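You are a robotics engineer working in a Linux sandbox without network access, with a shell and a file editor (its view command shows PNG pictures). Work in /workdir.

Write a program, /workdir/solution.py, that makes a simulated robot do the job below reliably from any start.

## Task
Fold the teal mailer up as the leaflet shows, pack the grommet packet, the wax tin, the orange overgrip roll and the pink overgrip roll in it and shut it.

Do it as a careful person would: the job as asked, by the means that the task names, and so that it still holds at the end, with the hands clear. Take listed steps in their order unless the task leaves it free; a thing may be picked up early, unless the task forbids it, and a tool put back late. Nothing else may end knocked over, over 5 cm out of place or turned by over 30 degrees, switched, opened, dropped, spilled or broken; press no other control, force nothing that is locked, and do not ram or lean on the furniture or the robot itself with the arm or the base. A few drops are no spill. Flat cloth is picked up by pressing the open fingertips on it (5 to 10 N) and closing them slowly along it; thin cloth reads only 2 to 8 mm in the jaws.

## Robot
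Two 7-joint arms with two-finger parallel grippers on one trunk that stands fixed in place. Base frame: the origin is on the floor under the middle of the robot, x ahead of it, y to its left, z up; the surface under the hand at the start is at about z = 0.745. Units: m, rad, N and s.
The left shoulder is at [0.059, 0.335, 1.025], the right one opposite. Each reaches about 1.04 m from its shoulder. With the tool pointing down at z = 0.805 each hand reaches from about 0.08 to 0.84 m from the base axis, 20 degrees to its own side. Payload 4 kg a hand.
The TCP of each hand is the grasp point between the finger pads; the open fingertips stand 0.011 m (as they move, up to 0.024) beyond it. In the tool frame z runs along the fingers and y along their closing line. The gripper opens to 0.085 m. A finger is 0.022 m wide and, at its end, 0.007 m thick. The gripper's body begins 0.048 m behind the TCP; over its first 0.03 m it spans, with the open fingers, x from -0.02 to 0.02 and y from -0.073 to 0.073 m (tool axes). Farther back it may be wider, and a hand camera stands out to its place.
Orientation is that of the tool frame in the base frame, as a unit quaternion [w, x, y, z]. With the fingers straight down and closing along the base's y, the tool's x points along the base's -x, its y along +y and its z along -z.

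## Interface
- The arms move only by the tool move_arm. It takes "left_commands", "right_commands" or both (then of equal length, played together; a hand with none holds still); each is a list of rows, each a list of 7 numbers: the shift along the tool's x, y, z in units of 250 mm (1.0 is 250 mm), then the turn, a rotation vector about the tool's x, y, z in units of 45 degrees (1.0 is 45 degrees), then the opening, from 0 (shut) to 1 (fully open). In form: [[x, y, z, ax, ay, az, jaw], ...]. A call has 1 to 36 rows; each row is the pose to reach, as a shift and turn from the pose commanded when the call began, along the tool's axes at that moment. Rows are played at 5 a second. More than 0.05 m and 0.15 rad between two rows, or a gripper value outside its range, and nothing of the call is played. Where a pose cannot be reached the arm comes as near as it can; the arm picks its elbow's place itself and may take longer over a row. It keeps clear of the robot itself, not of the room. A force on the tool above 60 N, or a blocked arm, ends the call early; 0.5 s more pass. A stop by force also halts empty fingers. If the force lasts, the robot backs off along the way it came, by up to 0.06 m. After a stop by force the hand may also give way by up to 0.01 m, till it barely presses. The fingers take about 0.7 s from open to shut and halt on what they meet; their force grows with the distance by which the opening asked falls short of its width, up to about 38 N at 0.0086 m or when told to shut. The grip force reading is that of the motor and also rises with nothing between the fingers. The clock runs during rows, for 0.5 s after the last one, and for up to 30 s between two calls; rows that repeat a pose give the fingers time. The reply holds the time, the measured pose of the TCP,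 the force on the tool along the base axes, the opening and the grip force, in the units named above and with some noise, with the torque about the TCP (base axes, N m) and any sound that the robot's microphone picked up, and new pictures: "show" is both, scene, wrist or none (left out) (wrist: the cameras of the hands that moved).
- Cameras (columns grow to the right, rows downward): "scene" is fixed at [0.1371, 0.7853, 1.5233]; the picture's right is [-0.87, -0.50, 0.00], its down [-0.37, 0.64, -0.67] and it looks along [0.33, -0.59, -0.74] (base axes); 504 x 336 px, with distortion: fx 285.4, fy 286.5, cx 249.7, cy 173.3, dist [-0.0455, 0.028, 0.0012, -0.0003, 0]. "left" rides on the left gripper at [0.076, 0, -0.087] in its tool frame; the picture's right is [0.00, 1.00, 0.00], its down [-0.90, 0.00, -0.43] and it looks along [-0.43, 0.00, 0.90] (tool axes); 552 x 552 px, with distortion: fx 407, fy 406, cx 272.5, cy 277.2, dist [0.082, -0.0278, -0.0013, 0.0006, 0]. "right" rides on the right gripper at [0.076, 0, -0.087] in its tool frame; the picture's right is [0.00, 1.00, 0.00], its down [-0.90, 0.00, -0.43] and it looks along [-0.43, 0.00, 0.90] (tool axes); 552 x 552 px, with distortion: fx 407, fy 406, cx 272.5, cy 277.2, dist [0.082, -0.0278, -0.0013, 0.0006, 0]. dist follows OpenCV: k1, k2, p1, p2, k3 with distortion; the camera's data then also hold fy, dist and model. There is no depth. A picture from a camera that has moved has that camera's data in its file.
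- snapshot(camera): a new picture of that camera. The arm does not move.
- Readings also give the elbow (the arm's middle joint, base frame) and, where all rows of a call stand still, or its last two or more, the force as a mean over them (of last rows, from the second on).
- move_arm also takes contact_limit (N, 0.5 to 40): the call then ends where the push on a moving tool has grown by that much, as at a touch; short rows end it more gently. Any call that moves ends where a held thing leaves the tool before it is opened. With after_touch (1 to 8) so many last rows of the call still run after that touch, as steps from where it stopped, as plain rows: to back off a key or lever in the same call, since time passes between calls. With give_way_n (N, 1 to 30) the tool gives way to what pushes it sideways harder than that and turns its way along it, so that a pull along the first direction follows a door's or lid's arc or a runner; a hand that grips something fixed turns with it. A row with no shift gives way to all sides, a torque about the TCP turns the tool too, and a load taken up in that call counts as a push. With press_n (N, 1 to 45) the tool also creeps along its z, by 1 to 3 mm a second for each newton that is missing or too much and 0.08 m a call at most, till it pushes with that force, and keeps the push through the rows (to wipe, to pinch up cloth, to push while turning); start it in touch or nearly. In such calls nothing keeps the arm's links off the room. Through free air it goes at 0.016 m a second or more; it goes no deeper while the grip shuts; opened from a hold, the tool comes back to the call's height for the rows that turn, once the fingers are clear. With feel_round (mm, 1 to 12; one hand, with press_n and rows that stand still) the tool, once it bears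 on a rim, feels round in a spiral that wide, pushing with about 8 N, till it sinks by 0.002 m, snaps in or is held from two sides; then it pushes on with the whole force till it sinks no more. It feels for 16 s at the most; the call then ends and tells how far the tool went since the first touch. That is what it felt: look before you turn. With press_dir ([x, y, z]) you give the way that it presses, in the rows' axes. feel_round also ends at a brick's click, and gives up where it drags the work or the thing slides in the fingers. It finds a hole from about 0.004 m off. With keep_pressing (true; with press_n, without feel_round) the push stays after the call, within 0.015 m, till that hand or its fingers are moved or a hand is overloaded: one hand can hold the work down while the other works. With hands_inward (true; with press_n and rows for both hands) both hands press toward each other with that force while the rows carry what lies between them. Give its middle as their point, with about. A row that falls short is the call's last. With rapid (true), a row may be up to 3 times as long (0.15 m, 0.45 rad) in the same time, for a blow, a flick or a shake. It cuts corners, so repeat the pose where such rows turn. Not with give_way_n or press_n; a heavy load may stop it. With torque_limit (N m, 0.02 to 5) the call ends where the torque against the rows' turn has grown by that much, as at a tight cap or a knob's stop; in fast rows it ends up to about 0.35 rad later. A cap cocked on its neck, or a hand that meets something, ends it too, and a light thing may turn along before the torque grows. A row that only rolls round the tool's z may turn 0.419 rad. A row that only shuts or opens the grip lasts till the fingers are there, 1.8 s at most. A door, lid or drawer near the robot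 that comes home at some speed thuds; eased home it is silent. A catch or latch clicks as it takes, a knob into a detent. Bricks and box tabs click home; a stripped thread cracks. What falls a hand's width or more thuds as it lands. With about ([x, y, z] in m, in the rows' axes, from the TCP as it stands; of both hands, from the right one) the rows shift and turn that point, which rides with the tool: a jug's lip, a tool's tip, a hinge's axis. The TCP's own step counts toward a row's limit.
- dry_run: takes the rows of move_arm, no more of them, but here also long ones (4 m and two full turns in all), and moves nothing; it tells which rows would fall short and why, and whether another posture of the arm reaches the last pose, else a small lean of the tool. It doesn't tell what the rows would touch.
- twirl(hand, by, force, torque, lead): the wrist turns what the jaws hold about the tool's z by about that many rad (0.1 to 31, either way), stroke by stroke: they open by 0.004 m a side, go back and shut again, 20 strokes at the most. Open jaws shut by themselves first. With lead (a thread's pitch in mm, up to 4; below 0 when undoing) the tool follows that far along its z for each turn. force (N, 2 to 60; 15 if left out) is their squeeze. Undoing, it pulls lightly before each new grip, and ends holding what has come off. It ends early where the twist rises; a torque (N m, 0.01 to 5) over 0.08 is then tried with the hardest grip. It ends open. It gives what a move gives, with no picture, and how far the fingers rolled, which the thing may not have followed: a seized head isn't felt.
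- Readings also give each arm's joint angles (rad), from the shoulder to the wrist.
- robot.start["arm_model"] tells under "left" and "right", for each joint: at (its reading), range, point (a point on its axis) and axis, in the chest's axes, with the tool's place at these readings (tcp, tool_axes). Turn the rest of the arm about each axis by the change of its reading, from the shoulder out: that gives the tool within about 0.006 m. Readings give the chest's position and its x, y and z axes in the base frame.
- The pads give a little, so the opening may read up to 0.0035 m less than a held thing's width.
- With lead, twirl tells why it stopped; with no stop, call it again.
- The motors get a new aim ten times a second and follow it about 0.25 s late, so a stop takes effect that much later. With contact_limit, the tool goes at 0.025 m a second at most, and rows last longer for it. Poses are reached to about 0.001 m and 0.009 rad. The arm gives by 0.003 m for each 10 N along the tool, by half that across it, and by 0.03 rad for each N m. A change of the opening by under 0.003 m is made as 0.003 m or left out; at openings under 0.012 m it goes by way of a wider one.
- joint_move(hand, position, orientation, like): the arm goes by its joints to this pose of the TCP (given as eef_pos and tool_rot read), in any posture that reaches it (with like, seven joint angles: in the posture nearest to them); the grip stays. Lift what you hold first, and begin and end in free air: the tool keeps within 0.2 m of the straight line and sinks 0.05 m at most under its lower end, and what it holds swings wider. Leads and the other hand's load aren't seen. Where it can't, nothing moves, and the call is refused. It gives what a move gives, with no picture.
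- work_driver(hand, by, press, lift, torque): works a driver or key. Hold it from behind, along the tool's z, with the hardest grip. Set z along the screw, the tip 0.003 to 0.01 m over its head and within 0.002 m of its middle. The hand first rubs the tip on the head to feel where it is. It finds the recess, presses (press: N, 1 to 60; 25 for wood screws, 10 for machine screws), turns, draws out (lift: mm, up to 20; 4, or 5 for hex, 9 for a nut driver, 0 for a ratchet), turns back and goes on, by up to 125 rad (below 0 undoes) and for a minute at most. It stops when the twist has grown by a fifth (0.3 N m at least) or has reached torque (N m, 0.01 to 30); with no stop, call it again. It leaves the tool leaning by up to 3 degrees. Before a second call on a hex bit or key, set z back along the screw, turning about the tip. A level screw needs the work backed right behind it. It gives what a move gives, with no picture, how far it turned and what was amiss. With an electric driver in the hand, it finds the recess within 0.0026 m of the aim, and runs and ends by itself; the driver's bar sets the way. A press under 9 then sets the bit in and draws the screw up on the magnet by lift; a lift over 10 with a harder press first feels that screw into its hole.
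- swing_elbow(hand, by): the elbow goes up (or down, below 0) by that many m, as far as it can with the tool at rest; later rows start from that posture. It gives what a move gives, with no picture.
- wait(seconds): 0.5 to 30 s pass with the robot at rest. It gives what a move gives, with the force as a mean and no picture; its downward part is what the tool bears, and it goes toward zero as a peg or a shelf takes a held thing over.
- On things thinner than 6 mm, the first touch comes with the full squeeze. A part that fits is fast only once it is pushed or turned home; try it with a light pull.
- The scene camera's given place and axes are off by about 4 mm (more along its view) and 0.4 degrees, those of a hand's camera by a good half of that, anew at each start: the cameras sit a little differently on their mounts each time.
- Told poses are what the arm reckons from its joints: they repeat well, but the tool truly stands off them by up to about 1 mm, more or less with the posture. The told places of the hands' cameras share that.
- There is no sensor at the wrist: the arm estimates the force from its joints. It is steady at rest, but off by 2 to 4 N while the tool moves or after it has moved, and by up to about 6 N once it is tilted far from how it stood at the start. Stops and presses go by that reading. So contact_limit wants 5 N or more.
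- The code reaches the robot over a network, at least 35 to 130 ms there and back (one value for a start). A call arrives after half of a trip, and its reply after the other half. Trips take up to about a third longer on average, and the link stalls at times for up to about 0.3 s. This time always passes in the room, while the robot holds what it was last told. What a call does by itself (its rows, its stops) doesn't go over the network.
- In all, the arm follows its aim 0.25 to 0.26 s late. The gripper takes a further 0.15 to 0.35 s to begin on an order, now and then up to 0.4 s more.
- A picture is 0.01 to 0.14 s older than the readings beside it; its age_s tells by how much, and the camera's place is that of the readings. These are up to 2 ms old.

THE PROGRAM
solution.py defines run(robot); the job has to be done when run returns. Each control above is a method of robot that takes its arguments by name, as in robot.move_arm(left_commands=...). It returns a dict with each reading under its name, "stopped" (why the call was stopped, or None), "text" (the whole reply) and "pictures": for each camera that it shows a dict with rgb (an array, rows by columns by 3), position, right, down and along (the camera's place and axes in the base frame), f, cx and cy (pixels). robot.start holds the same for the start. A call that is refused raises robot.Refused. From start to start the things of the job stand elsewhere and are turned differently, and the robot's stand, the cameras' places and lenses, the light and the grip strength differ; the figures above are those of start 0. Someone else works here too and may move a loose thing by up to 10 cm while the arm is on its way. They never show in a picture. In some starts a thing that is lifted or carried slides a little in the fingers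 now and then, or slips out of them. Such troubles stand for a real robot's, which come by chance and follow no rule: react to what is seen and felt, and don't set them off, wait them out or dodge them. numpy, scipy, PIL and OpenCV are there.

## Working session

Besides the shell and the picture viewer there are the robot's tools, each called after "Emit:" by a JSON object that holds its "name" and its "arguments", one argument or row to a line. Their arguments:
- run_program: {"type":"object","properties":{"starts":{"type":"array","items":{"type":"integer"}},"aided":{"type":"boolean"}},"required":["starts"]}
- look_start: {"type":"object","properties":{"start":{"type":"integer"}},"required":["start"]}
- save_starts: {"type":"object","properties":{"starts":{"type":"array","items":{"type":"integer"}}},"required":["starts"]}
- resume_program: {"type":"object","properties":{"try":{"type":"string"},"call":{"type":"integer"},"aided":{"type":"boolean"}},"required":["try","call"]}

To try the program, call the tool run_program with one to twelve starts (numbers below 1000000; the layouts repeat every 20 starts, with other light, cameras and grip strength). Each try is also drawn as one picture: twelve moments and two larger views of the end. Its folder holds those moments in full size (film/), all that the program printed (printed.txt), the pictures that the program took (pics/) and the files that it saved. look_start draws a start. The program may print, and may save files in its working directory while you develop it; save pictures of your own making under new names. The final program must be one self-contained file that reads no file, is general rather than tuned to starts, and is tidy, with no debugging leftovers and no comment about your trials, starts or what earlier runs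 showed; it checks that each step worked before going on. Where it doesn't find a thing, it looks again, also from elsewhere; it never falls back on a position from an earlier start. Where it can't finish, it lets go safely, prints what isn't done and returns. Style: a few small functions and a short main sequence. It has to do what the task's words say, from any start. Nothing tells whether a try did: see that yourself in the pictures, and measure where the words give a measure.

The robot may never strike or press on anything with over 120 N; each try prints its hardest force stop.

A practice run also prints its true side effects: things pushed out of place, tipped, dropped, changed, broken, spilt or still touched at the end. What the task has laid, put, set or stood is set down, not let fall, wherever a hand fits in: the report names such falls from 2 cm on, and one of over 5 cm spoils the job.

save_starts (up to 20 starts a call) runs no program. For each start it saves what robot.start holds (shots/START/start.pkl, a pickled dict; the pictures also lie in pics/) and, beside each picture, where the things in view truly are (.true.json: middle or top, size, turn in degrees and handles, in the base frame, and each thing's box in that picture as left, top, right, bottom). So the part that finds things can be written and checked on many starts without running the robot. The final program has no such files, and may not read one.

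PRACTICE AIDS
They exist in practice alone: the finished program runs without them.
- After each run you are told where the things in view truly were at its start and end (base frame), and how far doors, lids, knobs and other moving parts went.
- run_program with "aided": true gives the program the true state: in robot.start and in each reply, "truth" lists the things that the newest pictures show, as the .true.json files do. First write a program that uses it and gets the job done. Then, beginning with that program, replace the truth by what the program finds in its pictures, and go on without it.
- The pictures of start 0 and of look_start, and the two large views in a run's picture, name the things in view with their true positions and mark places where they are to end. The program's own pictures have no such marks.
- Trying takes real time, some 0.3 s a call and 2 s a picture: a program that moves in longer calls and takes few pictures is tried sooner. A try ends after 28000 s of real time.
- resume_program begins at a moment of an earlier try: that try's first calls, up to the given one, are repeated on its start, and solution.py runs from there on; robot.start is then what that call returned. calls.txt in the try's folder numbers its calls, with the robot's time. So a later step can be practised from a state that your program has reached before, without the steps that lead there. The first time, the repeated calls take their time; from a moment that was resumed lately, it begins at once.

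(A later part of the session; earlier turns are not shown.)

Emit:
{"name": "resume_program", "arguments": {
  "try": "031_start11",
  "call": 96,
  "aided": true
}}

```text
start 11: the program ran to its end; ended at 250 s after 7 calls; force stops 0; side effects: ml box right front ear is still touched; ml box right back ear is still touched; ml box right dust is still touched; picture: runs/032_start11/film.png
truly, at the start (base frame, m): teal mailer middle [0.457, 0.202, 0.746], turned -92.0 degrees; grommet packet middle [0.446, -0.135, 0.765], turned 1.0 degrees; teal mailer inside top [0.461, 0.201, 0.748], turned -92.0 degrees; wax tin middle [0.529, -0.139, 0.764], turned -3.0 degrees; orange overgrip roll middle [0.441, -0.235, 0.767], turned -3.0 degrees; pink overgrip roll middle [0.525, -0.239, 0.767], turned 17.0 degrees; order board middle [0.485, -0.185, 0.749], turned -3.0 degrees; teal mailer back wall middle [0.555, 0.197, 0.746], turned to -0.0 degrees (shut 90.0, open 0.0); teal mailer left outer wall middle [0.462, 0.336, 0.746], turned to 0.0 degrees (shut 90.0, open 0.0); teal mailer left back ear middle [0.559, 0.327, 0.746], turned to 0.0 degrees (shut 90.0, open 0.0); teal mailer front wall middle [0.359, 0.206, 0.746], turned to 0.0 degrees (shut 90.0, open 0.0); teal mailer left wall top middle [0.464, 0.371, 0.746], turned to 0.0 degrees (shut 90.0, open 0.0); teal mailer lid middle [0.651, 0.193, 0.746], turned to 0.0 degrees (shut 90.0, open 0.0); teal mailer left front ear middle [0.365, 0.335, 0.746], turned to -0.0 degrees (shut 90.0, open 0.0); teal mailer right outer wall middle [0.451, 0.067, 0.746], turned to 0.0 degrees (shut 90.0, open 0.0); teal mailer right back ear middle [0.548, 0.068, 0.746], turned to 0.0 degrees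 (shut 90.0, open 0.0)
truly, at the end (base frame, m): teal mailer middle [0.461, 0.201, 0.747], turned -92.0 degrees; teal mailer inside top [0.465, 0.201, 0.748], turned -92.0 degrees; pink overgrip roll middle [0.525, -0.239, 0.767], turned 17.0 degrees; teal mailer right back ear middle [0.495, 0.09, 0.776], turned to 71.8 degrees (shut 90.0, open 0.0); teal mailer right front ear middle [0.421, 0.091, 0.776], turned to 68.8 degrees (shut 90.0, open 0.0); teal mailer right outer wall middle [0.457, 0.066, 0.746], turned to 0.3 degrees (shut 90.0, open 0.0); teal mailer right wall top middle [0.456, 0.031, 0.746], turned to -0.0 degrees (shut 90.0, open 0.0); teal mailer right lid wing middle [0.523, 0.083, 0.876], turned to -0.4 degrees (shut 90.0, open 0.0); teal mailer left inner wall middle [0.468, 0.399, 0.767], turned to 30.4 degrees (shut 90.0, open 0.0); teal mailer left lid wing middle [0.528, 0.314, 0.877], turned to 4.5 degrees (shut 90.0, open 0.0); teal mailer right inner wall middle [0.455, -0.003, 0.747], turned to -0.0 degrees (shut 90.0, open 0.0); teal mailer left wall top middle [0.467, 0.37, 0.748], turned to 4.5 degrees (shut 90.0, open 0.0); teal mailer left back ear middle [0.502, 0.309, 0.777], turned to 71.9 degrees (shut 90.0, open 0.0); teal mailer left front ear middle [0.428, 0.31, 0.777], turned to 73.1 degrees (shut 90.0, open 0.0); teal mailer left outer wall middle [0.466, 0.336, 0.748], turned to 0.3 degrees (shut 90.0, open 0.0); teal mailer front wall middle [0.396, 0.203, 0.778], turned to 92.0 degrees (shut 90.0, open 0.0)
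truly, parts that move: teal mailer back wall turns from 90 (shut) to 0 (open) degrees: -0 at the start, -0 to 61.6 on the way, 60.9 at the end; teal mailer left outer wall turns from 90 (shut) to 0 (open) degrees: 0 at the start, 0 to 43.3 on the way, 0.3 at the end; teal mailer left back ear turns from 90 (shut) to 0 (open) degrees: 0 at the start, 0 to 75.6 on the way, 71.9 at the end; teal mailer front wall turns from 90 (shut) to 0 (open) degrees: 0 at the start, 0 to 92 on the way, 92 at the end; teal mailer left wall top turns from 90 (shut) to 0 (open) degrees: 0 at the start, 0 to 4.7 on the way, 4.5 at the end; teal mailer lid turns from 90 (shut) to 0 (open) degrees: 0 at the start, 0 to 0.7 on the way, 0.4 at the end; teal mailer left front ear turns from 90 (shut) to 0 (open) degrees: -0 at the start, -0 to 75.5 on the way, 73.1 at the end; teal mailer right outer wall turns from 90 (shut) to 0 (open) degrees: 0 at the start, 0 to 0.3 on the way, 0.3 at the end
STOP
```

```bash
cd /workdir && ./lg 120 | cut -c1-260 | grep -e '(' -e reach -e stop | sed 's/ lW=4\.[0-9]//; s/ L=0\.[0-9]//' | tail -22
```

```text
  ([0.461, 0.204, -92.0, 0) B=58.7 F=64.7 lI=30.6 lO=43.3 lT=4.7 lbe=71.7 lfe=69.6 rbe=70.5 rfe=68.4
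#5 R[118.3 3.6 69.1] d[-0.3 0.1 1.6] a0.4 F[0 -1 4]   ([0.461, 0.2, -92.0, 0) B=60.9 lI=30.6 lO=42.4 lT=4.6 lbe=71.6 lfe=69.5 rbe=70.3 rfe=68.3
#6 R[117.9 0.8 52.2] d[-0.7 0.8 3.6] a0.2 F[0 -1 7]   ([0.461, 0.201, -92.0, 0) F=84.9 lI=30.6 lO=28.2 lT=4.6 lbe=75.6 lfe=75.5 rbe=70.9 rfe=67.9
#7 R[116.9 1.4 44.3] d[-1.7 1.4 6.2] a0.4 F[1 -2 11]   ([0.461, 0.201, -92.0, 0) F=92.0 lI=30.4 lT=4.5 lbe=71.9 lfe=73.1 rbe=71.8 rfe=68.8
```

```bash
cd /workdir && cat lib.py && cat exp.py && cat mk.sh lg
```

```text
import numpy as np, pickle, time
from scipy.spatial.transform import Rotation as Rot
from PIL import Image
TABLE=0.745
np.set_printoptions(suppress=True)
def quat(q): return Rot.from_quat([q[1],q[2],q[3],q[0]])
def unit(v): v=np.array(v,float); return v/np.linalg.norm(v)
def aim(z,x):
    z=unit(z); x=np.array(x,float); x=unit(x-z*(x@z)); return Rot.from_matrix(np.c_[x,np.cross(z,x),z])
def ext(jaw): return 0.011+np.sqrt(0.05715**2-(jaw*0.0425-0.0049)**2)-0.0439+0.0009*jaw
def sd(a): return np.sin(np.radians(a))
def cd(a): return np.cos(np.radians(a))
SH={'outer wall':'O','wall top':'T','inner wall':'I','back ear':'be','front ear':'fe','lid wing':'W','back wall':'B','front wall':'F','tuck flap':'K','lid':'L'}
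class Stop(Exception): pass
def run(robot):
    try: main(robot)
    except Stop: print('STOP')
class Rig:
    def __init__(s,robot):
        s.robot=robot; s.last=robot.start; s.cmd={}; s.n=0; s.log=open('log.txt','w'); s.T={}; s.known={'left':3,'right':3}; s.pd={}
        for h in('left','right'):
            s.sync(h); 
        s.jaw={h:min(1,s.last[h+'_grip_width']/0.085) for h in('left','right')}
        s.o=np.array([0,0,TABLE]); s.R=Rot.identity(); s.truth()
    def say(s,*a): print(*a,file=s.log,flush=True)
    def sync(s,h): s.cmd[h]=(np.array(s.last[h+'_eef_pos']),quat(s.last[h+'_tool_rot']))
    def truth(s):
        t=s.last.get('truth')
        if not t: return
        if isinstance(t,dict): t=t['things']
        out=[]
        for x in t:
            s.T[x['name']]=x
            if 'now' in x:
                n=x['name'].replace('teal mailer ','')
                side=n[0] if n.startswith(('left','right')) else ''
                if abs(x['now'])>0.5: out.append(side+SH[n.replace('left ','').replace('right ','')]+'=%.1f'%x['now'])
        m=s.T.get('teal mailer')
        s.say('   TRUE',m and (m['centre'],m['yaw'],m['tilt']),' '.join(sorted(set(out))))
    def frame_truth(s):
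        m=s.T['teal mailer']; s.o=np.array([*m['centre'][:2],TABLE]); s.R=Rot.from_euler('z',m['yaw'],degrees=True)
    def world(s,tip,R,jaw):
        Rw=s.R*R; return (s.o+s.R.apply(np.array(tip)/1000)-Rw.apply([0,0,ext(jaw)]),Rw,jaw)
    def tip(s,h,cmd=False):
        p,R=s.cmd[h] if cmd else (np.array(s.last[h+'_eef_pos']),quat(s.last[h+'_tool_rot']))
        return s.R.inv().apply(p+R.apply([0,0,ext(s.jaw[h])])-s.o)*1000
    def rot(s,h): return s.R.inv()*s.cmd[h][1]
    def force(s,h): return s.R.inv().apply(s.last[h+'_ft_force'])
    def move(s,left=None,right=None,step=30,turn=7,show='none',tag='',free=False,**kw):
        """waypoints (tip mm, R, jaw) in box frame; equal counts for both hands"""
        W={h:w for h,w in(('left',left),('right',right)) if w}
        cur={h:(s.tip(h,True),s.rot(h),s.jaw[h]) for h in W}; rows={h:[] for h in W}
        for i in range(len(next(iter(W.values())))):
            n=1
            for h in W:
                a,b=cur[h],W[h][i]
                n=max(n,int(np.ceil(np.linalg.norm(np.array(b[0])-a[0])/step-1e-6)),int(np.ceil(np.degrees((a[1].inv()*b[1]).magnitude())/turn-1e-6)))
            for h in W:
                a,b=cur[h],W[h][i]; r=(a[1].inv()*b[1]).as_rotvec()
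                for k in range(1,n+1):
                    t=k/n; rows[h].append(s.world(a[0]+(np.array(b[0])-a[0])*t,a[1]*Rot.from_rotvec(r*t),a[2]+(b[2]-a[2])*t))
                cur[h]=(np.array(b[0],float),b[1],b[2])
        N=len(next(iter(rows.values())))
        for i in range(0,N,36):
            args={}; start={h:(*s.cmd[h],0) for h in W}
            for h in W:
                p0,R0=s.cmd[h]
                args[h+'_commands']=[[*map(float,R0.inv().apply(p-p0)/0.25),*map(float,(R0.inv()*R).as_rotvec()/(np.pi/4)),float(j)] for p,R,j in rows[h][i:i+36]]
            s.last=s.robot.move_arm(**args,show=show if i+36>=N else 'none',**kw); s.n+=1
            for h in W:
                p,R,j=rows[h][i:i+36][-1]; s.cmd[h]=(p,R); s.jaw[h]=j
            want={h:s.tip(h,True) for h in W}; err={h:np.degrees((s.cmd[h][1].inv()*quat(s.last[h+'_tool_rot'])).magnitude()) for h in W}
            for h in W:
                if s.last['stopped'] and 'row\'s line' in s.last['text']: s.on_line(h,[start[h]]+rows[h][i:i+36])
                elif s.last['stopped'] or 'press_n' in kw: s.sync(h); s.known[h]=0
                elif free:
                    s.known[h]+=1; g=1/s.known[h]; p,R=s.cmd[h]
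                    s.cmd[h]=(p+g*(np.array(s.last[h+'_eef_pos'])-p),R*Rot.from_rotvec(g*(R.inv()*quat(s.last[h+'_tool_rot'])).as_rotvec()))
            extra=[l for l in s.last['text'].split('\n') if not l.startswith(('left_','right_','chest','time','left joints','right joints','truth','stops so far'))]
            s.say('#%d'%s.n,tag,*['%s%s d%s a%.1f F%s'%(h[0].upper(),s.tip(h).round(1),(s.tip(h)-want[h]).round(1),err[h],s.force(h).round(0)) for h in W],*['hold%s'%s.force(h).round(0) for h in s.pd if h not in W],*[e.replace('the force on the tool changed by as much as was asked; the commanded pose now lies on the row\'s line, as far along as the tool got','touch')[:200] for e in extra if 'row\'s line' not in e],'T' if 'row\'s line' in s.last['text'] else '')
            if 'out of reach' in s.last['text']: raise Stop()
            if s.last['stopped'] and 'row\'s line' not in s.last['text']: raise Stop()
            if s.last['stopped']: break
        if show!='none': s.truth()
        return s.last
    def on_line(s,h,rows):
        m=np.array(s.last[h+'_eef_pos']); best=None
        for a,b in zip(rows,rows[1:]):
            e=b[0]-a[0]; t=np.clip((m-a[0])@e/max(e@e,1e-12),0,1); p=a[0]+t*e
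            if best is None or np.linalg.norm(m-p)<best[0]: best=(np.linalg.norm(m-p),p,a[1]*Rot.from_rotvec(t*(a[1].inv()*b[1]).as_rotvec()))
        s.cmd[h]=best[1:]
    def look(s,cam='scene'):
        o=s.robot.snapshot(camera=cam); s.n+=1; k=s.last; s.last=o; s.say('#%d snap'%s.n,cam); s.truth(); s.last=k; return o
    def down(s,h): return [float(v) for v in s.cmd[h][1].inv().apply([0,0,-1])]
    def touch(s,h,x,y,R,z0=0,jaw=0):
        s.move(**{h:[([x,y,z0+5+low(R,jaw),],R,jaw)]},free=True)
        s.move(**{h:[([x,y,z0-3+low(R,jaw)],R,jaw)]},step=2,tag='table')
        return s.tip(h)[2]
    def hold(s,h,x,y,R,n=42,jaw=0,slant=0.25,z0=3):
        z=z0+low(R,jaw); p=np.array([x,y,z]); s.move(**{h:[([x,y,z+12],R,jaw),([x,y,z+7],R,jaw),([x,y,z+2],R,jaw)]},free=True,tag='near')
        f0=s.force(h)[2]; a=R.apply([0,0,1]); d=unit([-slant*a[0],-slant*a[1],-1]); s.pd[h]=p; go=9
        for k in range(3):
            s.move(**{h:[(p+d*go,R,jaw)]*2},step=3,tag='hold %.0f'%go); f=s.force(h)[2]-f0
            if f>0.88*n or go>=34: break
            go=min(34,go*min(2.5,n/max(f,1)))
    def release(s,h,up=20):
        p=s.pd.pop(h); s.move(**{h:[(p,s.rot(h),s.jaw[h]),(p+[0,0,up],s.rot(h),s.jaw[h])]},step=8,tag='release')
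    def reset(s,h,tip=None):
        t=s.last['time']; p,R,_=s.world(s.tip(h) if tip is None else tip,s.rot(h),s.jaw[h]); q=R.as_quat()
        s.last=s.robot.joint_move(hand=h,position=[float(v) for v in p],orientation=[float(v) for v in q[[3,0,1,2]]],like=s.last[h+'_joint angles']); s.n+=1
        s.cmd[h]=(np.array(p),R); s.known[h]=99; s.say('#%d reset'%s.n,h,(s.tip(h)-s.tip(h,True)).round(1),'dt %.1f'%(s.last['time']-t))
    def preload(s,h,d,first,want):
        """push along d till the arm is deflected by want mm"""
        d=unit(d); go=first
        for k in range(4):
            s.move(**{h:[(s.tip(h,True)+d*go,s.rot(h),s.jaw[h])]},step=3,tag='preload')
            go=want-(s.tip(h,True)-s.tip(h))@d
            if go<0.8: break
        return s.tip(h,True)
    def ang(s,n): return s.T['teal mailer '+n]['now']
def lean(az,el,roll=0):
    d=np.array([cd(el)*cd(az),cd(el)*sd(az),sd(el)]); up=np.array([-sd(el)*cd(az),-sd(el)*sd(az),cd(el)])
    return aim(-d,up)*Rot.from_euler('z',roll,degrees=True)
def tilt(ax,ay,cam):
    return aim([-np.tan(np.radians(ax)),-np.tan(np.radians(ay)),-1],[cd(cam),sd(cam),0])
def low(R,jaw=0):
    "height of tip centre when lowest pad corner touches"
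    m=R.as_matrix(); return 11*abs(m[2,0])+(6.5+42.5*jaw)*abs(m[2,1])
def wing_pose(B,L,W,v,u,side=-1,cam=1):
    "fingertip on the wing's plane, v along the lid, u out from the hinge"
    e=np.array([side,0,0.]); d=lambda t:np.array([0,cd(t),sd(t)]); n=np.array([0,-sd(B+L),cd(B+L)]); w=e*cd(W)+n*sd(W)
    return np.array([0,66.5,1.5])+63*d(B)+v*d(B+L)+92.4*e+u*w, aim(-w,cam*d(B+L))
CORN=np.array([[a*x,b*y,-h] for a in(-1,1) for b in(-1,1) for x,y,h in((11,6.5,0),(10,12.5,6))])
def on_face(P,n,R):
    "closed fingertip touching the face with normal n at P"
    return (P-n*(R.apply(CORN)@n).min(),R,0)
def slean(s,az,el,roll=0):
    "lean for the right side (s=1), mirrored for the left"
    return lean(az,el,roll) if s>0 else lean(180-az,el,-roll)
def ear_pose(s,e,wall,a,gap=0):
    u=np.interp(a,[0,90],[44,48]); v=np.interp(a,[0,45,100],[33,30,20])
    "s side, e +1 back/-1 front"
    up=np.array([0,e*cd(wall),sd(wall)]); inn=np.array([0,-e*sd(wall),cd(wall)]); out=np.array([s,0,0.])
    w=out*cd(a)+inn*sd(a); n=out*sd(a)-inn*cd(a)
    P=np.array([100*s,66.5*e,1.5])+u*w+v*up+(1.5+gap)*n
    return on_face(P,n,slean(s,e*np.interp(a,[0,40,150],[10,5,-30]),np.interp(a,[0,150],[40,52]),e*np.interp(a,[0,60],[-20,0])))
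def side_pt(O,TI,d):
    "(x,z) on the inner wall's outer face, and its normal"
    v=lambda a:np.array([cd(a),sd(a)]); n=v(O+TI-90)
    return np.array([103.2,1.5])+63.1*v(O)+6.7*v(O+np.interp(TI,[0,30,140,165,180],[0,12,15,40,80]))+d*v(O+TI)+1.5*n,n
def roll_pose(s,O,TI,el=None,w=None,d=33,gap=0,a=30,squeeze=0):
    P,n=side_pt(O,TI,d); Q=np.array([103.2,1.5])+a*np.array([cd(O),sd(O)])+1.5*np.array([sd(O),-cd(O)])
    if el is None: el=np.degrees(np.arctan2(Q[0]-P[0],P[1]-Q[1])); w=np.linalg.norm(P-Q)
    b=np.array([cd(el),sd(el)]); y=np.array([-sd(el),cd(el)])
    P=P+n*(gap-min(0,6.5*y@n,(12.5*y+6*b)@n)); c=P-y*w/2
    return ([s*c[0],0,c[1]],aim([-s*b[0],0,-b[1]],[0,-1,0]),max(0,w-squeeze)/85)

HAND={-1:'left',1:'right'}
def park(r,s):
    h=HAND[s]; r.move(**{h:[(r.tip(h,True)*[1,1,0]+[0,0,max(130,r.tip(h)[2])],r.rot(h),0),([s*230,-60,190],tilt(s*15,0,-90),0)]},free=True,step=45,turn=8)
def hold_base(r,s,x=35,y=-5):
    h=HAND[s]; R=slean(s,0,62)
    r.move(**{h:[([s*(x+40),y,130],R,0),([s*x,y,45],R,0)]},free=True,step=45,turn=8); r.hold(h,s*x,y,R,42)
def front(r):
    V=tilt(0,0,-90); X=30
    R=slean(-1,0,55); r.move(left=[([-120,15,130],R,0),([15,20,45],R,0)],right=[([X+60,-145,120],V,0),([X,-144,30],V,0)],free=True,step=45,turn=8)
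    z=r.touch('right',X,-144,V)-0.3
    r.move(right=[([X,-143,z],V,0)]); r.hold('left',15,20,R,45); y=r.preload('right',[0,1,0],14,9)[1]
    arc=lambda a,rad,dz=0,R=V:([X,y+61.5-rad*cd(a),rad*sd(a)-dz],R,0)
    r.move(right=[arc(a,61.5) for a in range(2,45,2)],show='scene')
    r.move(right=[arc(44,72),arc(25,80,8),arc(15,80,9)],step=8,show='scene')
    if r.ang('front wall')<12: raise Stop()
    r.move(right=[arc(a,67,10) for a in range(18,79,5)],show='scene')
    face=lambda a,gap=0:on_face(np.array([X,-66.5-50*cd(a)-(1.5+gap)*sd(a),1.5+50*sd(a)-(1.5+gap)*cd(a)]),np.array([0,-sd(a),-cd(a)]),tilt(min(20,(a-80)/1.5),0,-90))
    r.move(right=[face(a) for a in range(85,151,5)],show='scene')
    r.move(right=[face(a) for a in range(140,79,-10)]+[face(70,5),face(65,20)],show='scene')
    r.release('left')
def ear(r,s,e):
    h=HAND[s]; wall=r.ang('back wall' if e>0 else 'front wall'); p=ear_pose(s,e,wall,0,12)
    W=[([s*195,p[0][1]*.8,100],p[1],0),(p[0]+[s*40,8*e,15],p[1],0),p]
    r.move(**{h:W},free=True,step=40,turn=8)
    r.move(**{h:[ear_pose(s,e,wall,a) for a in range(0,139,6)]},show='scene')
    p=ear_pose(s,e,wall,55,10)
    r.move(**{h:[ear_pose(s,e,wall,a) for a in range(125,64,-10)]+[p,(p[0]+[s*20,0,60],p[1],0)]},show='scene')


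def crease(r,s):
    h=HAND[s]; V=tilt(0,0,-90-90*s)
    r.move(**{h:[([s*252,0,120],V,0),([s*251,0,30],V,0)]},free=True,step=40,turn=8)
    z=r.touch(h,s*251,0,V)-0.3
    r.move(**{h:[([s*250,0,z],V,0)]}); x=abs(r.preload(h,[-s,0,0],10,6.5)[0])
    arc=lambda a,rad,dz=0:([s*(x-65+rad*cd(a)),0,rad*sd(a)-dz],V,0)
    r.move(**{h:[arc(a,65) for a in range(2,47,2)]},show='scene')
    r.move(**{h:[arc(46,76),arc(25,84,8),arc(12,84,9)]},step=8)
    def at(O,TI,gap=0):
        P,n=side_pt(O,TI,61.5 if O+TI<90 else 49.5); return ([s*(P[0]+11-1+gap),0,P[1]-(12 if O+TI<90 else 0)],V,0)
    def path(*P,**k): r.move(**{h:[at(*t) for a,b in zip(P,P[1:]) for t in np.linspace(a,b,int(np.abs(np.subtract(a,b)).max()/5)+2)[1:]]},step=8,**k)
    path((0,12),(0,82),show='scene')
    path((0,82),(45,78),show='scene')
    path((45,78),(86,72),show='scene')
    path((86,72),(55,85),show='scene')
    path((55,85),(52,112),show='scene')
    path((52,112),(45,60))
    r.move(**{h:[at(40,45,20)]},show='scene')
def roll(r,s,show='scene'):
    h=HAND[s]; d=38; p=roll_pose(s,40,50,38,30,gap=15,d=d)
    r.move(**{h:[(p[0]+np.array([s*35,0,25]),p[1],p[2]),p]},free=True,step=30,turn=8)
    r.move(**{h:[roll_pose(s,*a,d=d) for a in((42,52,38,30),(54,68,36,45),(64,84,34,56))]},step=6,turn=3,show=show)
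    P=[(72,98),(78,110),(84,128),(89,150),(90,170),(90,180)]
    r.move(**{h:[roll_pose(s,*P[0],d=d)]},step=5,turn=3,show=show)
    for a,b in zip(P,P[1:]):
        r.move(**{h:[roll_pose(s,*t,squeeze=1,d=d) for t in np.linspace(a,b,5)[1:]]},step=6,turn=3,show=show); r.say('   w %.1f'%(r.last[h+'_grip_width']*1000),r.last[h+'_grip_force'])
        if r.force(h)[2]>30: raise Stop()
    p=(np.array([s*100,0,29.]),tilt(0,0,-90))
    r.move(**{h:[(p[0],p[1],0)]*3},show=show); r.say('   w %.1f'%(r.last[h+'_grip_width']*1000),r.last[h+'_grip_force'])
    r.move(**{h:[(p[0]-[0,0,10],p[1],0)]},step=2,show='both'); r.say('   w %.1f'%(r.last[h+'_grip_width']*1000),r.last[h+'_grip_force'])
    r.move(**{h:[(p[0],p[1],.25)]*3},show=show)
    r.move(**{h:[(p[0]+np.array([0,0,70]),p[1],.25)]},show='both')
def ear_press(r,s,B,F,be=70):
    h=HAND[s]; R=tilt(s*5,0,-90-90*s+180*0); u=53*sd(be); X=s*(100+53*cd(be))
    def at(t,dz=0,lead=0):
        b,f=B+(91-B)*t,F+(91-F)*t; Y=lambda a:66.5+49.5*cd(a)-u*sd(a); Z=lambda a:1.5+49.5*sd(a)+u*cd(a)
        return ([X,(Y(b)-Y(f))/2,(Z(b)+Z(f))/2+dz],R,(Y(b)+Y(f)-13)/85)
    r.move(**{h:[([X,0,125],R,at(0)[2]),at(0,10)]},free=True,step=30,turn=8)
    r.move(**{h:[at(0,-1)]},step=4,show='both')
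    T=np.linspace(0,1,17); r.move(**{h:[(*at(t,-1.5)[:2],at(min(1,t+.06))[2]) for t in T[1:]]},show='both')
    r.pd[h]=np.array(at(1)[0])
    r.move(**{h:[at(1,-12)]},step=3,show='scene')
def main(robot):
    r=Rig(robot); r.frame_truth()
    r.move(right=[(r.tip('right')+[10,0,70],r.rot('right'),0)],step=15); r.reset('right'); r.reset('left')
    ear_press(r,1,58.7,64.7,69.5)
    if r.ang('back wall')<80: raise Stop()
    roll(r,-1); r.release('right',50); r.look()
cat lib.py exp.py > solution.py; python3 -m py_compile solution.py
#!/bin/sh
d=$(ls -d /workdir/runs/*|tail -1); cat ${2:-$d}/log.txt | sed -e 's/\([0-9]\)\. /\1 /g; s/\.\]/]/g; s/  */ /g; s/\[ /[/g; s/ \]/]/g; s/, 0\.74[67]\]//; s/TRUE //' | awk '/^#/{printf "\n%s",$0;next}{printf " %s",$0}' | grep -v -e ' near ' -e ' table ' | tail -${1:-40}; echo
```

```bash
cd /workdir && cat col.py && cat kin.py && cat vis.py && ls runs
```

```text
import numpy as np
from scipy.spatial.transform import Rotation as Rot
from scipy.spatial import cKDTree
from lib import aim,sd,cd,ext,unit
from kin import ARM
def prism(poly,x0,x1,d=4):
    P=np.array(poly,float); out=[]
    for a,b in zip(P,np.roll(P,-1,0)):
        n=int(np.linalg.norm(b-a)/d)+1; out+= [a+(b-a)*k/n for k in range(n)]
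    E=np.array(out); pts=[np.c_[np.full(len(E),x),E] for x in np.linspace(x0,x1,int((x1-x0)/d)+2)]
    G=np.stack(np.meshgrid(np.arange(P[:,0].min(),P[:,0].max(),d),np.arange(P[:,1].min(),P[:,1].max(),d)),-1).reshape(-1,2); G=G[sdf(P,G)<0]
    return np.vstack(pts+[np.c_[np.full(len(G),x),G] for x in(x0,x1)])
def sdf(P,Q):
    d=np.full(len(Q),1e9); ins=np.zeros(len(Q),bool)
    for a,b in zip(P,np.roll(P,-1,0)):
        e=b-a; t=np.clip((Q-a)@e/(e@e),0,1); d=np.minimum(d,np.linalg.norm(Q-a-t[:,None]*e,axis=1))
        if a[1]!=b[1]: ins^=((a[1]>Q[:,1])!=(b[1]>Q[:,1]))&(Q[:,0]<a[0]+(Q[:,1]-a[1])*e[0]/e[1])
    return np.where(ins,-d,d)
def rect(a,b,c,d): return [(a,c),(b,c),(b,d),(a,d)]
def cyl(r,h0,h1,d=7):
    a=np.arange(0,2*np.pi,d/r); return np.vstack([np.c_[r*np.cos(a),r*np.sin(a),0*a+h] for h in np.arange(h0,h1,d)])
_c={}
def grip(jaw):
    jaw=round(jaw,2)
    if jaw in _c: return _c[jaw]
    g=jaw*42.5; s=(ext(jaw)-ext(0))*1000; k=62+13*np.sqrt(jaw); kh=86+(103+13-86)*jaw**0.7+s
    m=lambda P:np.vstack([P,P*[1,-1,1]])
    parts={'pad':m(prism(rect(g,g+6.5,0,37),-11,11,2.5)),'back':m(prism(rect(g+6.5,g+12.5,6,41),-10,10,3)),
     'link':m(prism([(g+1,38),(g+14,40),(g+30,44),(k,kh-3),(k-3,kh+6),(40,104+s),(8,80+s)],-14,14)),
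     'link2':m(prism([(g*.7+2,60+s/2),(g*.7+18,60+s/2),(k-20,kh),(20,105+s),(2,85+s)],-19.5,19.5,5)),
     'palm':prism([(-20,72+s),(20,72+s),(42,104+s),(38,125+s),(-38,125+s),(-42,104+s)],-16,16,5),
     'body':cyl(38,125+s,168+s),'box':prism(rect(-16,16,106+s,143+s),-55,-30,6),
     'cam':np.vstack([prism(rect(-16,16,108+s,141+s),62,99,6),prism(rect(-5,5,130+s,152+s),36,62,6)]),
     'wrist':np.vstack([cyl(46,168+s,380+s,9),prism(rect(-46,46,168+s,200+s),0,80,8)])}
    _c[jaw]={n:P*[1,1,-1] for n,P in parts.items()}; return _c[jaw]
def hand(tip,R,jaw): return {n:R.apply(P)+tip for n,P in grip(jaw).items()}
EAR=[(0,2.5),(58,2.5),(62,6.5),(62,44.5),(37,58.5),(0,60.5)]
WING=[(0,2),(18.6,8.5),(30.6,23.5),(42.6,41.5),(53,59),(53,104),(0,122.5)]
def panels(B=0,F=0,L=0,K=0,**a):
    """name -> (origin, u, v, polygon); mid-plane"""
    X=np.array([1.,0,0]);Y=np.array([0,1.,0]);Z=np.array([0,0,1.]); o={}
    o['base']=(Z*1.5,X,Y,rect(-103,103,-66.5,66.5))
    d=lambda e,t:e*cd(t)+Z*sd(t); n=lambda e,t:-e*sd(t)+Z*cd(t)
    pb=Y*66.5+Z*1.5; pf=-Y*66.5+Z*1.5; pl=pb+63*d(Y,B); pk=pl+129.5*d(Y,B+L)
    o['B']=(pb,X,d(Y,B),rect(-100,100,0,63)); o['F']=(pf,X,d(-Y,F),rect(-100,100,0,61.5))
    o['L']=(pl,X,d(Y,B+L),rect(-92.4,92.4,0,129.5)); o['K']=(pk,X,d(Y,B+L+K),[(-87.4,0),(87.4,0),(87.4,40),(81,51),(68,56.5),(-68,56.5),(-81,51),(-87.4,40)])
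    for k,s in(('l',-1),('r',1)):
        g=lambda q:a.get(k+q,a.get(q,0)); e=s*X
        o[k+'be']=(pb+100*e,e*cd(g('be'))+n(Y,B)*sd(g('be')),d(Y,B),EAR); o[k+'fe']=(pf+100*e,e*cd(g('fe'))+n(-Y,F)*sd(g('fe')),d(-Y,F),EAR)
        o[k+'W']=(pl+92.4*e,e*cd(g('W'))+n(Y,B+L)*sd(g('W')),d(Y,B+L),WING)
        po=103.2*e+1.5*Z; pt=po+63.1*d(e,g('O')); pi=pt+6.7*d(e,g('O')+g('T'))
        o[k+'O']=(po,d(e,g('O')),Y,rect(0,63.1,-67.5,67.5)); o[k+'T']=(pt,d(e,g('O')+g('T')),Y,rect(0,6.7,-64,64))
        o[k+'I']=(pi,d(e,g('O')+g('T')+g('I')),Y,[(0,-63.5),(61.5,-60),(61.5,60),(0,63.5)])
    return o
def gaps(H,P,lim=12):
    out=[]
    for hn,Q in H.items():
        z=Q[:,2].min()
        if z<lim: out.append((z,hn,'table'))
        for pn,(o,u,v,poly) in P.items():
            if pn=='base' and hn in('pad','back'): continue
            D=Q-o; w=D@np.cross(u,v); m=np.abs(w)<lim+2
            if not m.any(): continue
            s=sdf(np.array(poly,float),np.c_[D[m]@u,D[m]@v]); g=np.hypot(np.maximum(s,0),np.maximum(np.abs(w[m])-1.5,0)).min()
            if (s<0).any() and w[m][s<0].min()<-1.5 and w[m][s<0].max()>1.5 and g<1: g=max(s[np.abs(w[m])<3].min(),-min(-w[m][s<0].min(),w[m][s<0].max()))
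            if g<lim: out.append((g,hn,pn))
    return sorted(out)
def fmt(G): return ' '.join('%s-%s:%.0f'%(a,b,g) for g,a,b in G)
def between(H1,H2):
    t=cKDTree(np.vstack(list(H2.values()))); return min((t.query(Q)[0].min(),n) for n,Q in H1.items())
def lean(az,el,roll=0):
    """hand lies from the tip toward azimuth az (deg from +X, ccw), elevation el; roll 0: camera on top"""
    d=np.array([cd(el)*cd(az),cd(el)*sd(az),sd(el)]); up=np.array([-sd(el)*cd(az),-sd(el)*sd(az),cd(el)])
    return aim(-d,up)*Rot.from_euler('z',roll,degrees=True)
import json
LAY=[];LEAF=[]
for i in range(20):
    T={}
    for c in ['scene','left','right']:
        for t in json.load(open(f'/workdir/shots/{i}/pics/000_{c}.true.json'))['things']: T[t['name']]=t
    m=T['teal mailer']; LAY.append((*m['centre'][:2],m['yaw'])); LEAF.append(T.get('mailer leaflet'))
def reach(h,W,lay,q=None,shift=(0,0)):
    x,y,yaw=lay; Rb=Rot.from_euler('z',yaw,degrees=True); a=ARM[h]; q=a.q0 if q is None else q; E=[];Q=[]
    for tip,R,jaw in W:
        Rw=Rb*R; p=np.array([x+shift[0],y+shift[1],.745])+Rb.apply(np.array(tip)/1000)-Rw.apply([0,0,ext(jaw)])
        q,w=a.follow(q,p,Rw.as_matrix()); E.append(w); Q.append(q)
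    return np.array(E),np.array(Q)
def reach_all(h,W,shift=(0,0),lays=(0,2,7,8,11,13,17,18)):
    a=ARM[h]
    for i in lays:
        E,Q=reach(h,W,LAY[i],shift=shift); m=np.minimum(Q-a.lim[:,0],a.lim[:,1]-Q)
        print(i,LAY[i],'err',{k:round(e*1000) for k,e in enumerate(E) if e>0.002},'margin',m.min(0).round(2))
def tilt(ax,ay,xdir):
    """hand leans by ax deg toward +X and ay deg toward +Y"""
    return aim([-np.tan(np.radians(ax)),-np.tan(np.radians(ay)),-1],xdir)
def leaflet(H,foot):
    return min(((foot-Q[:,1])*sd(54)+Q[:,2]*cd(54)).min() for Q in H.values())
from lib import tilt,lean,low
import numpy as np,pickle
from scipy.spatial.transform import Rotation as Rot
S=pickle.load(open('/workdir/shots/0/start.pkl','rb'))
def rm(a,t):
    K=np.array([[0,-a[2],a[1]],[a[2],0,-a[0]],[-a[1],a[0],0]]); return np.eye(3)+np.sin(t)*K+(1-np.cos(t))*K@K
class Arm:
    def __init__(s,h):
        m=S['arm_model'][h]; c=np.array(S['chest position']); s.h=h
        s.q0=np.array(m['at']); s.lim=np.array(m['range']); s.P=np.array(m['point'])+c; s.A=np.array(m['axis']); s.A/=np.linalg.norm(s.A,axis=1)[:,None]
        s.t=np.array(m['tcp'])+c; s.R=Rot.from_matrix(np.array(m['tool_axes']).T).as_matrix()
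    def fk(s,q):
        R=np.eye(3); t=np.zeros(3); P=[];A=[]
        for i in range(7):
            P.append(R@s.P[i]+t); A.append(R@s.A[i]); r=rm(s.A[i],q[i]-s.q0[i]); t=t+R@(s.P[i]-r@s.P[i]); R=R@r
        return R@s.t+t,R@s.R,np.array(P),np.array(A)
    def ik(s,q,p,R,n=40,gain=0.15):
        q=q.copy(); mid=s.lim.mean(1); half=(s.lim[:,1]-s.lim[:,0])/2
        for it in range(n):
            t,Rt,P,A=s.fk(q); e=np.r_[p-t,0.3*Rot.from_matrix(R@Rt.T).as_rotvec()]
            if it>3 and np.linalg.norm(e)<1e-4: break
            J=np.vstack([np.cross(A,t-P).T,0.3*A.T]); W=np.ones(7)
            for k in range(2):
                Jw=J*W; Ji=Jw.T@np.linalg.inv(Jw@Jw.T+1e-4*np.eye(6)); dq=Ji@e
                if it<3:
                    u=(q-mid)/half; dq+=(np.eye(7)-Ji@Jw)@(-gain*np.sign(u)*np.clip(np.abs(u)-0.75,0,1)*4*W)
                out=((q+dq<s.lim[:,0])|(q+dq>s.lim[:,1]))
                if not out.any(): break
                W[out]=1e-3
            q=np.clip(q+dq*min(1,0.3/np.abs(dq).max()),s.lim[:,0],s.lim[:,1])
        t,Rt,P,A=s.fk(q); return q,np.linalg.norm(p-t),Rot.from_matrix(R@Rt.T).magnitude()
    def follow(s,q,p,R):
        t,Rt,_,_=s.fk(q); r=Rot.from_matrix(Rt.T@R).as_rotvec(); n=int(max(np.linalg.norm(p-t)/0.04,np.linalg.norm(r)/0.15))+1; w=0
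        for k in range(1,n+1):
            q,e,a=s.ik(q,t+(p-t)*k/n,Rt@Rot.from_rotvec(r*k/n).as_matrix()); w=max(w,e+0.3*a)
        return q,w
ARM={h:Arm(h) for h in('left','right')}
if __name__=='__main__':
    a=ARM['left']
    for q,p,r in (([-0.253,0.281,-0.482,1.7,0.086,1.269,2.562],[0.4236,0.2725,1.0068],[-0.044,-0.165,0.985,-0.007]),([-0.023,0.539,-0.447,1.897,0.22,0.843,2.276],[0.4233,0.2019,0.8568],[-0.049,-0.166,0.985,-0.006])):
        print(a.fk(np.array(q))[0],p); print(a.follow(a.q0,np.array(p),Rot.from_quat(r[1:]+r[:1]).as_matrix()),q)
import json,numpy as np,cv2
from PIL import Image
def load(p):
    c=json.load(open(p+'.json')); c['rgb']=np.array(Image.open(p+'.png').convert('RGB')); return c
def proj(c,P):
    d=np.asarray(P,float)-c['position']; z=d@np.array(c['along']); x=d@np.array(c['right'])/z; y=d@np.array(c['down'])/z
    k1,k2,p1,p2,k3=c['dist']; r=x*x+y*y; g=1+k1*r+k2*r*r+k3*r**3
    u=c['f']*(x*g+2*p1*x*y+p2*(r+2*x*x))+c['cx']; v=c['fy']*(y*g+p1*(r+2*y*y)+2*p2*x*y)+c['cy']
    bad=(z<=0)|(r>1.6); return np.stack([np.where(bad,-99,u),np.where(bad,-99,v)],-1)
def ortho(c,o,yaw,xr,yr,res,z=0.748):
    X,Y=np.meshgrid(np.arange(xr[0],xr[1],res),np.arange(yr[1],yr[0],-res)); a=np.radians(yaw)
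    P=np.stack([o[0]+(X*np.cos(a)-Y*np.sin(a))/1000,o[1]+(X*np.sin(a)+Y*np.cos(a))/1000,0*X+z],-1)
    uv=proj(c,P).astype(np.float32); return cv2.remap(c['rgb'],uv[...,0],uv[...,1],cv2.INTER_CUBIC)
002_start0
003_start10
004_start16
005_start16
006_start16
007_start16
008_start16
009_start16
010_start16
011_start16
012_start11
013_start11
014_start11
015_start11
016_start11
017_start11
018_start11
019_start11
020_start11
021_start11
022_start11
023_start11
024_start11
025_start11
026_start11
027_start11
028_start11
029_start11
030_start11
031_start11
032_start11
```

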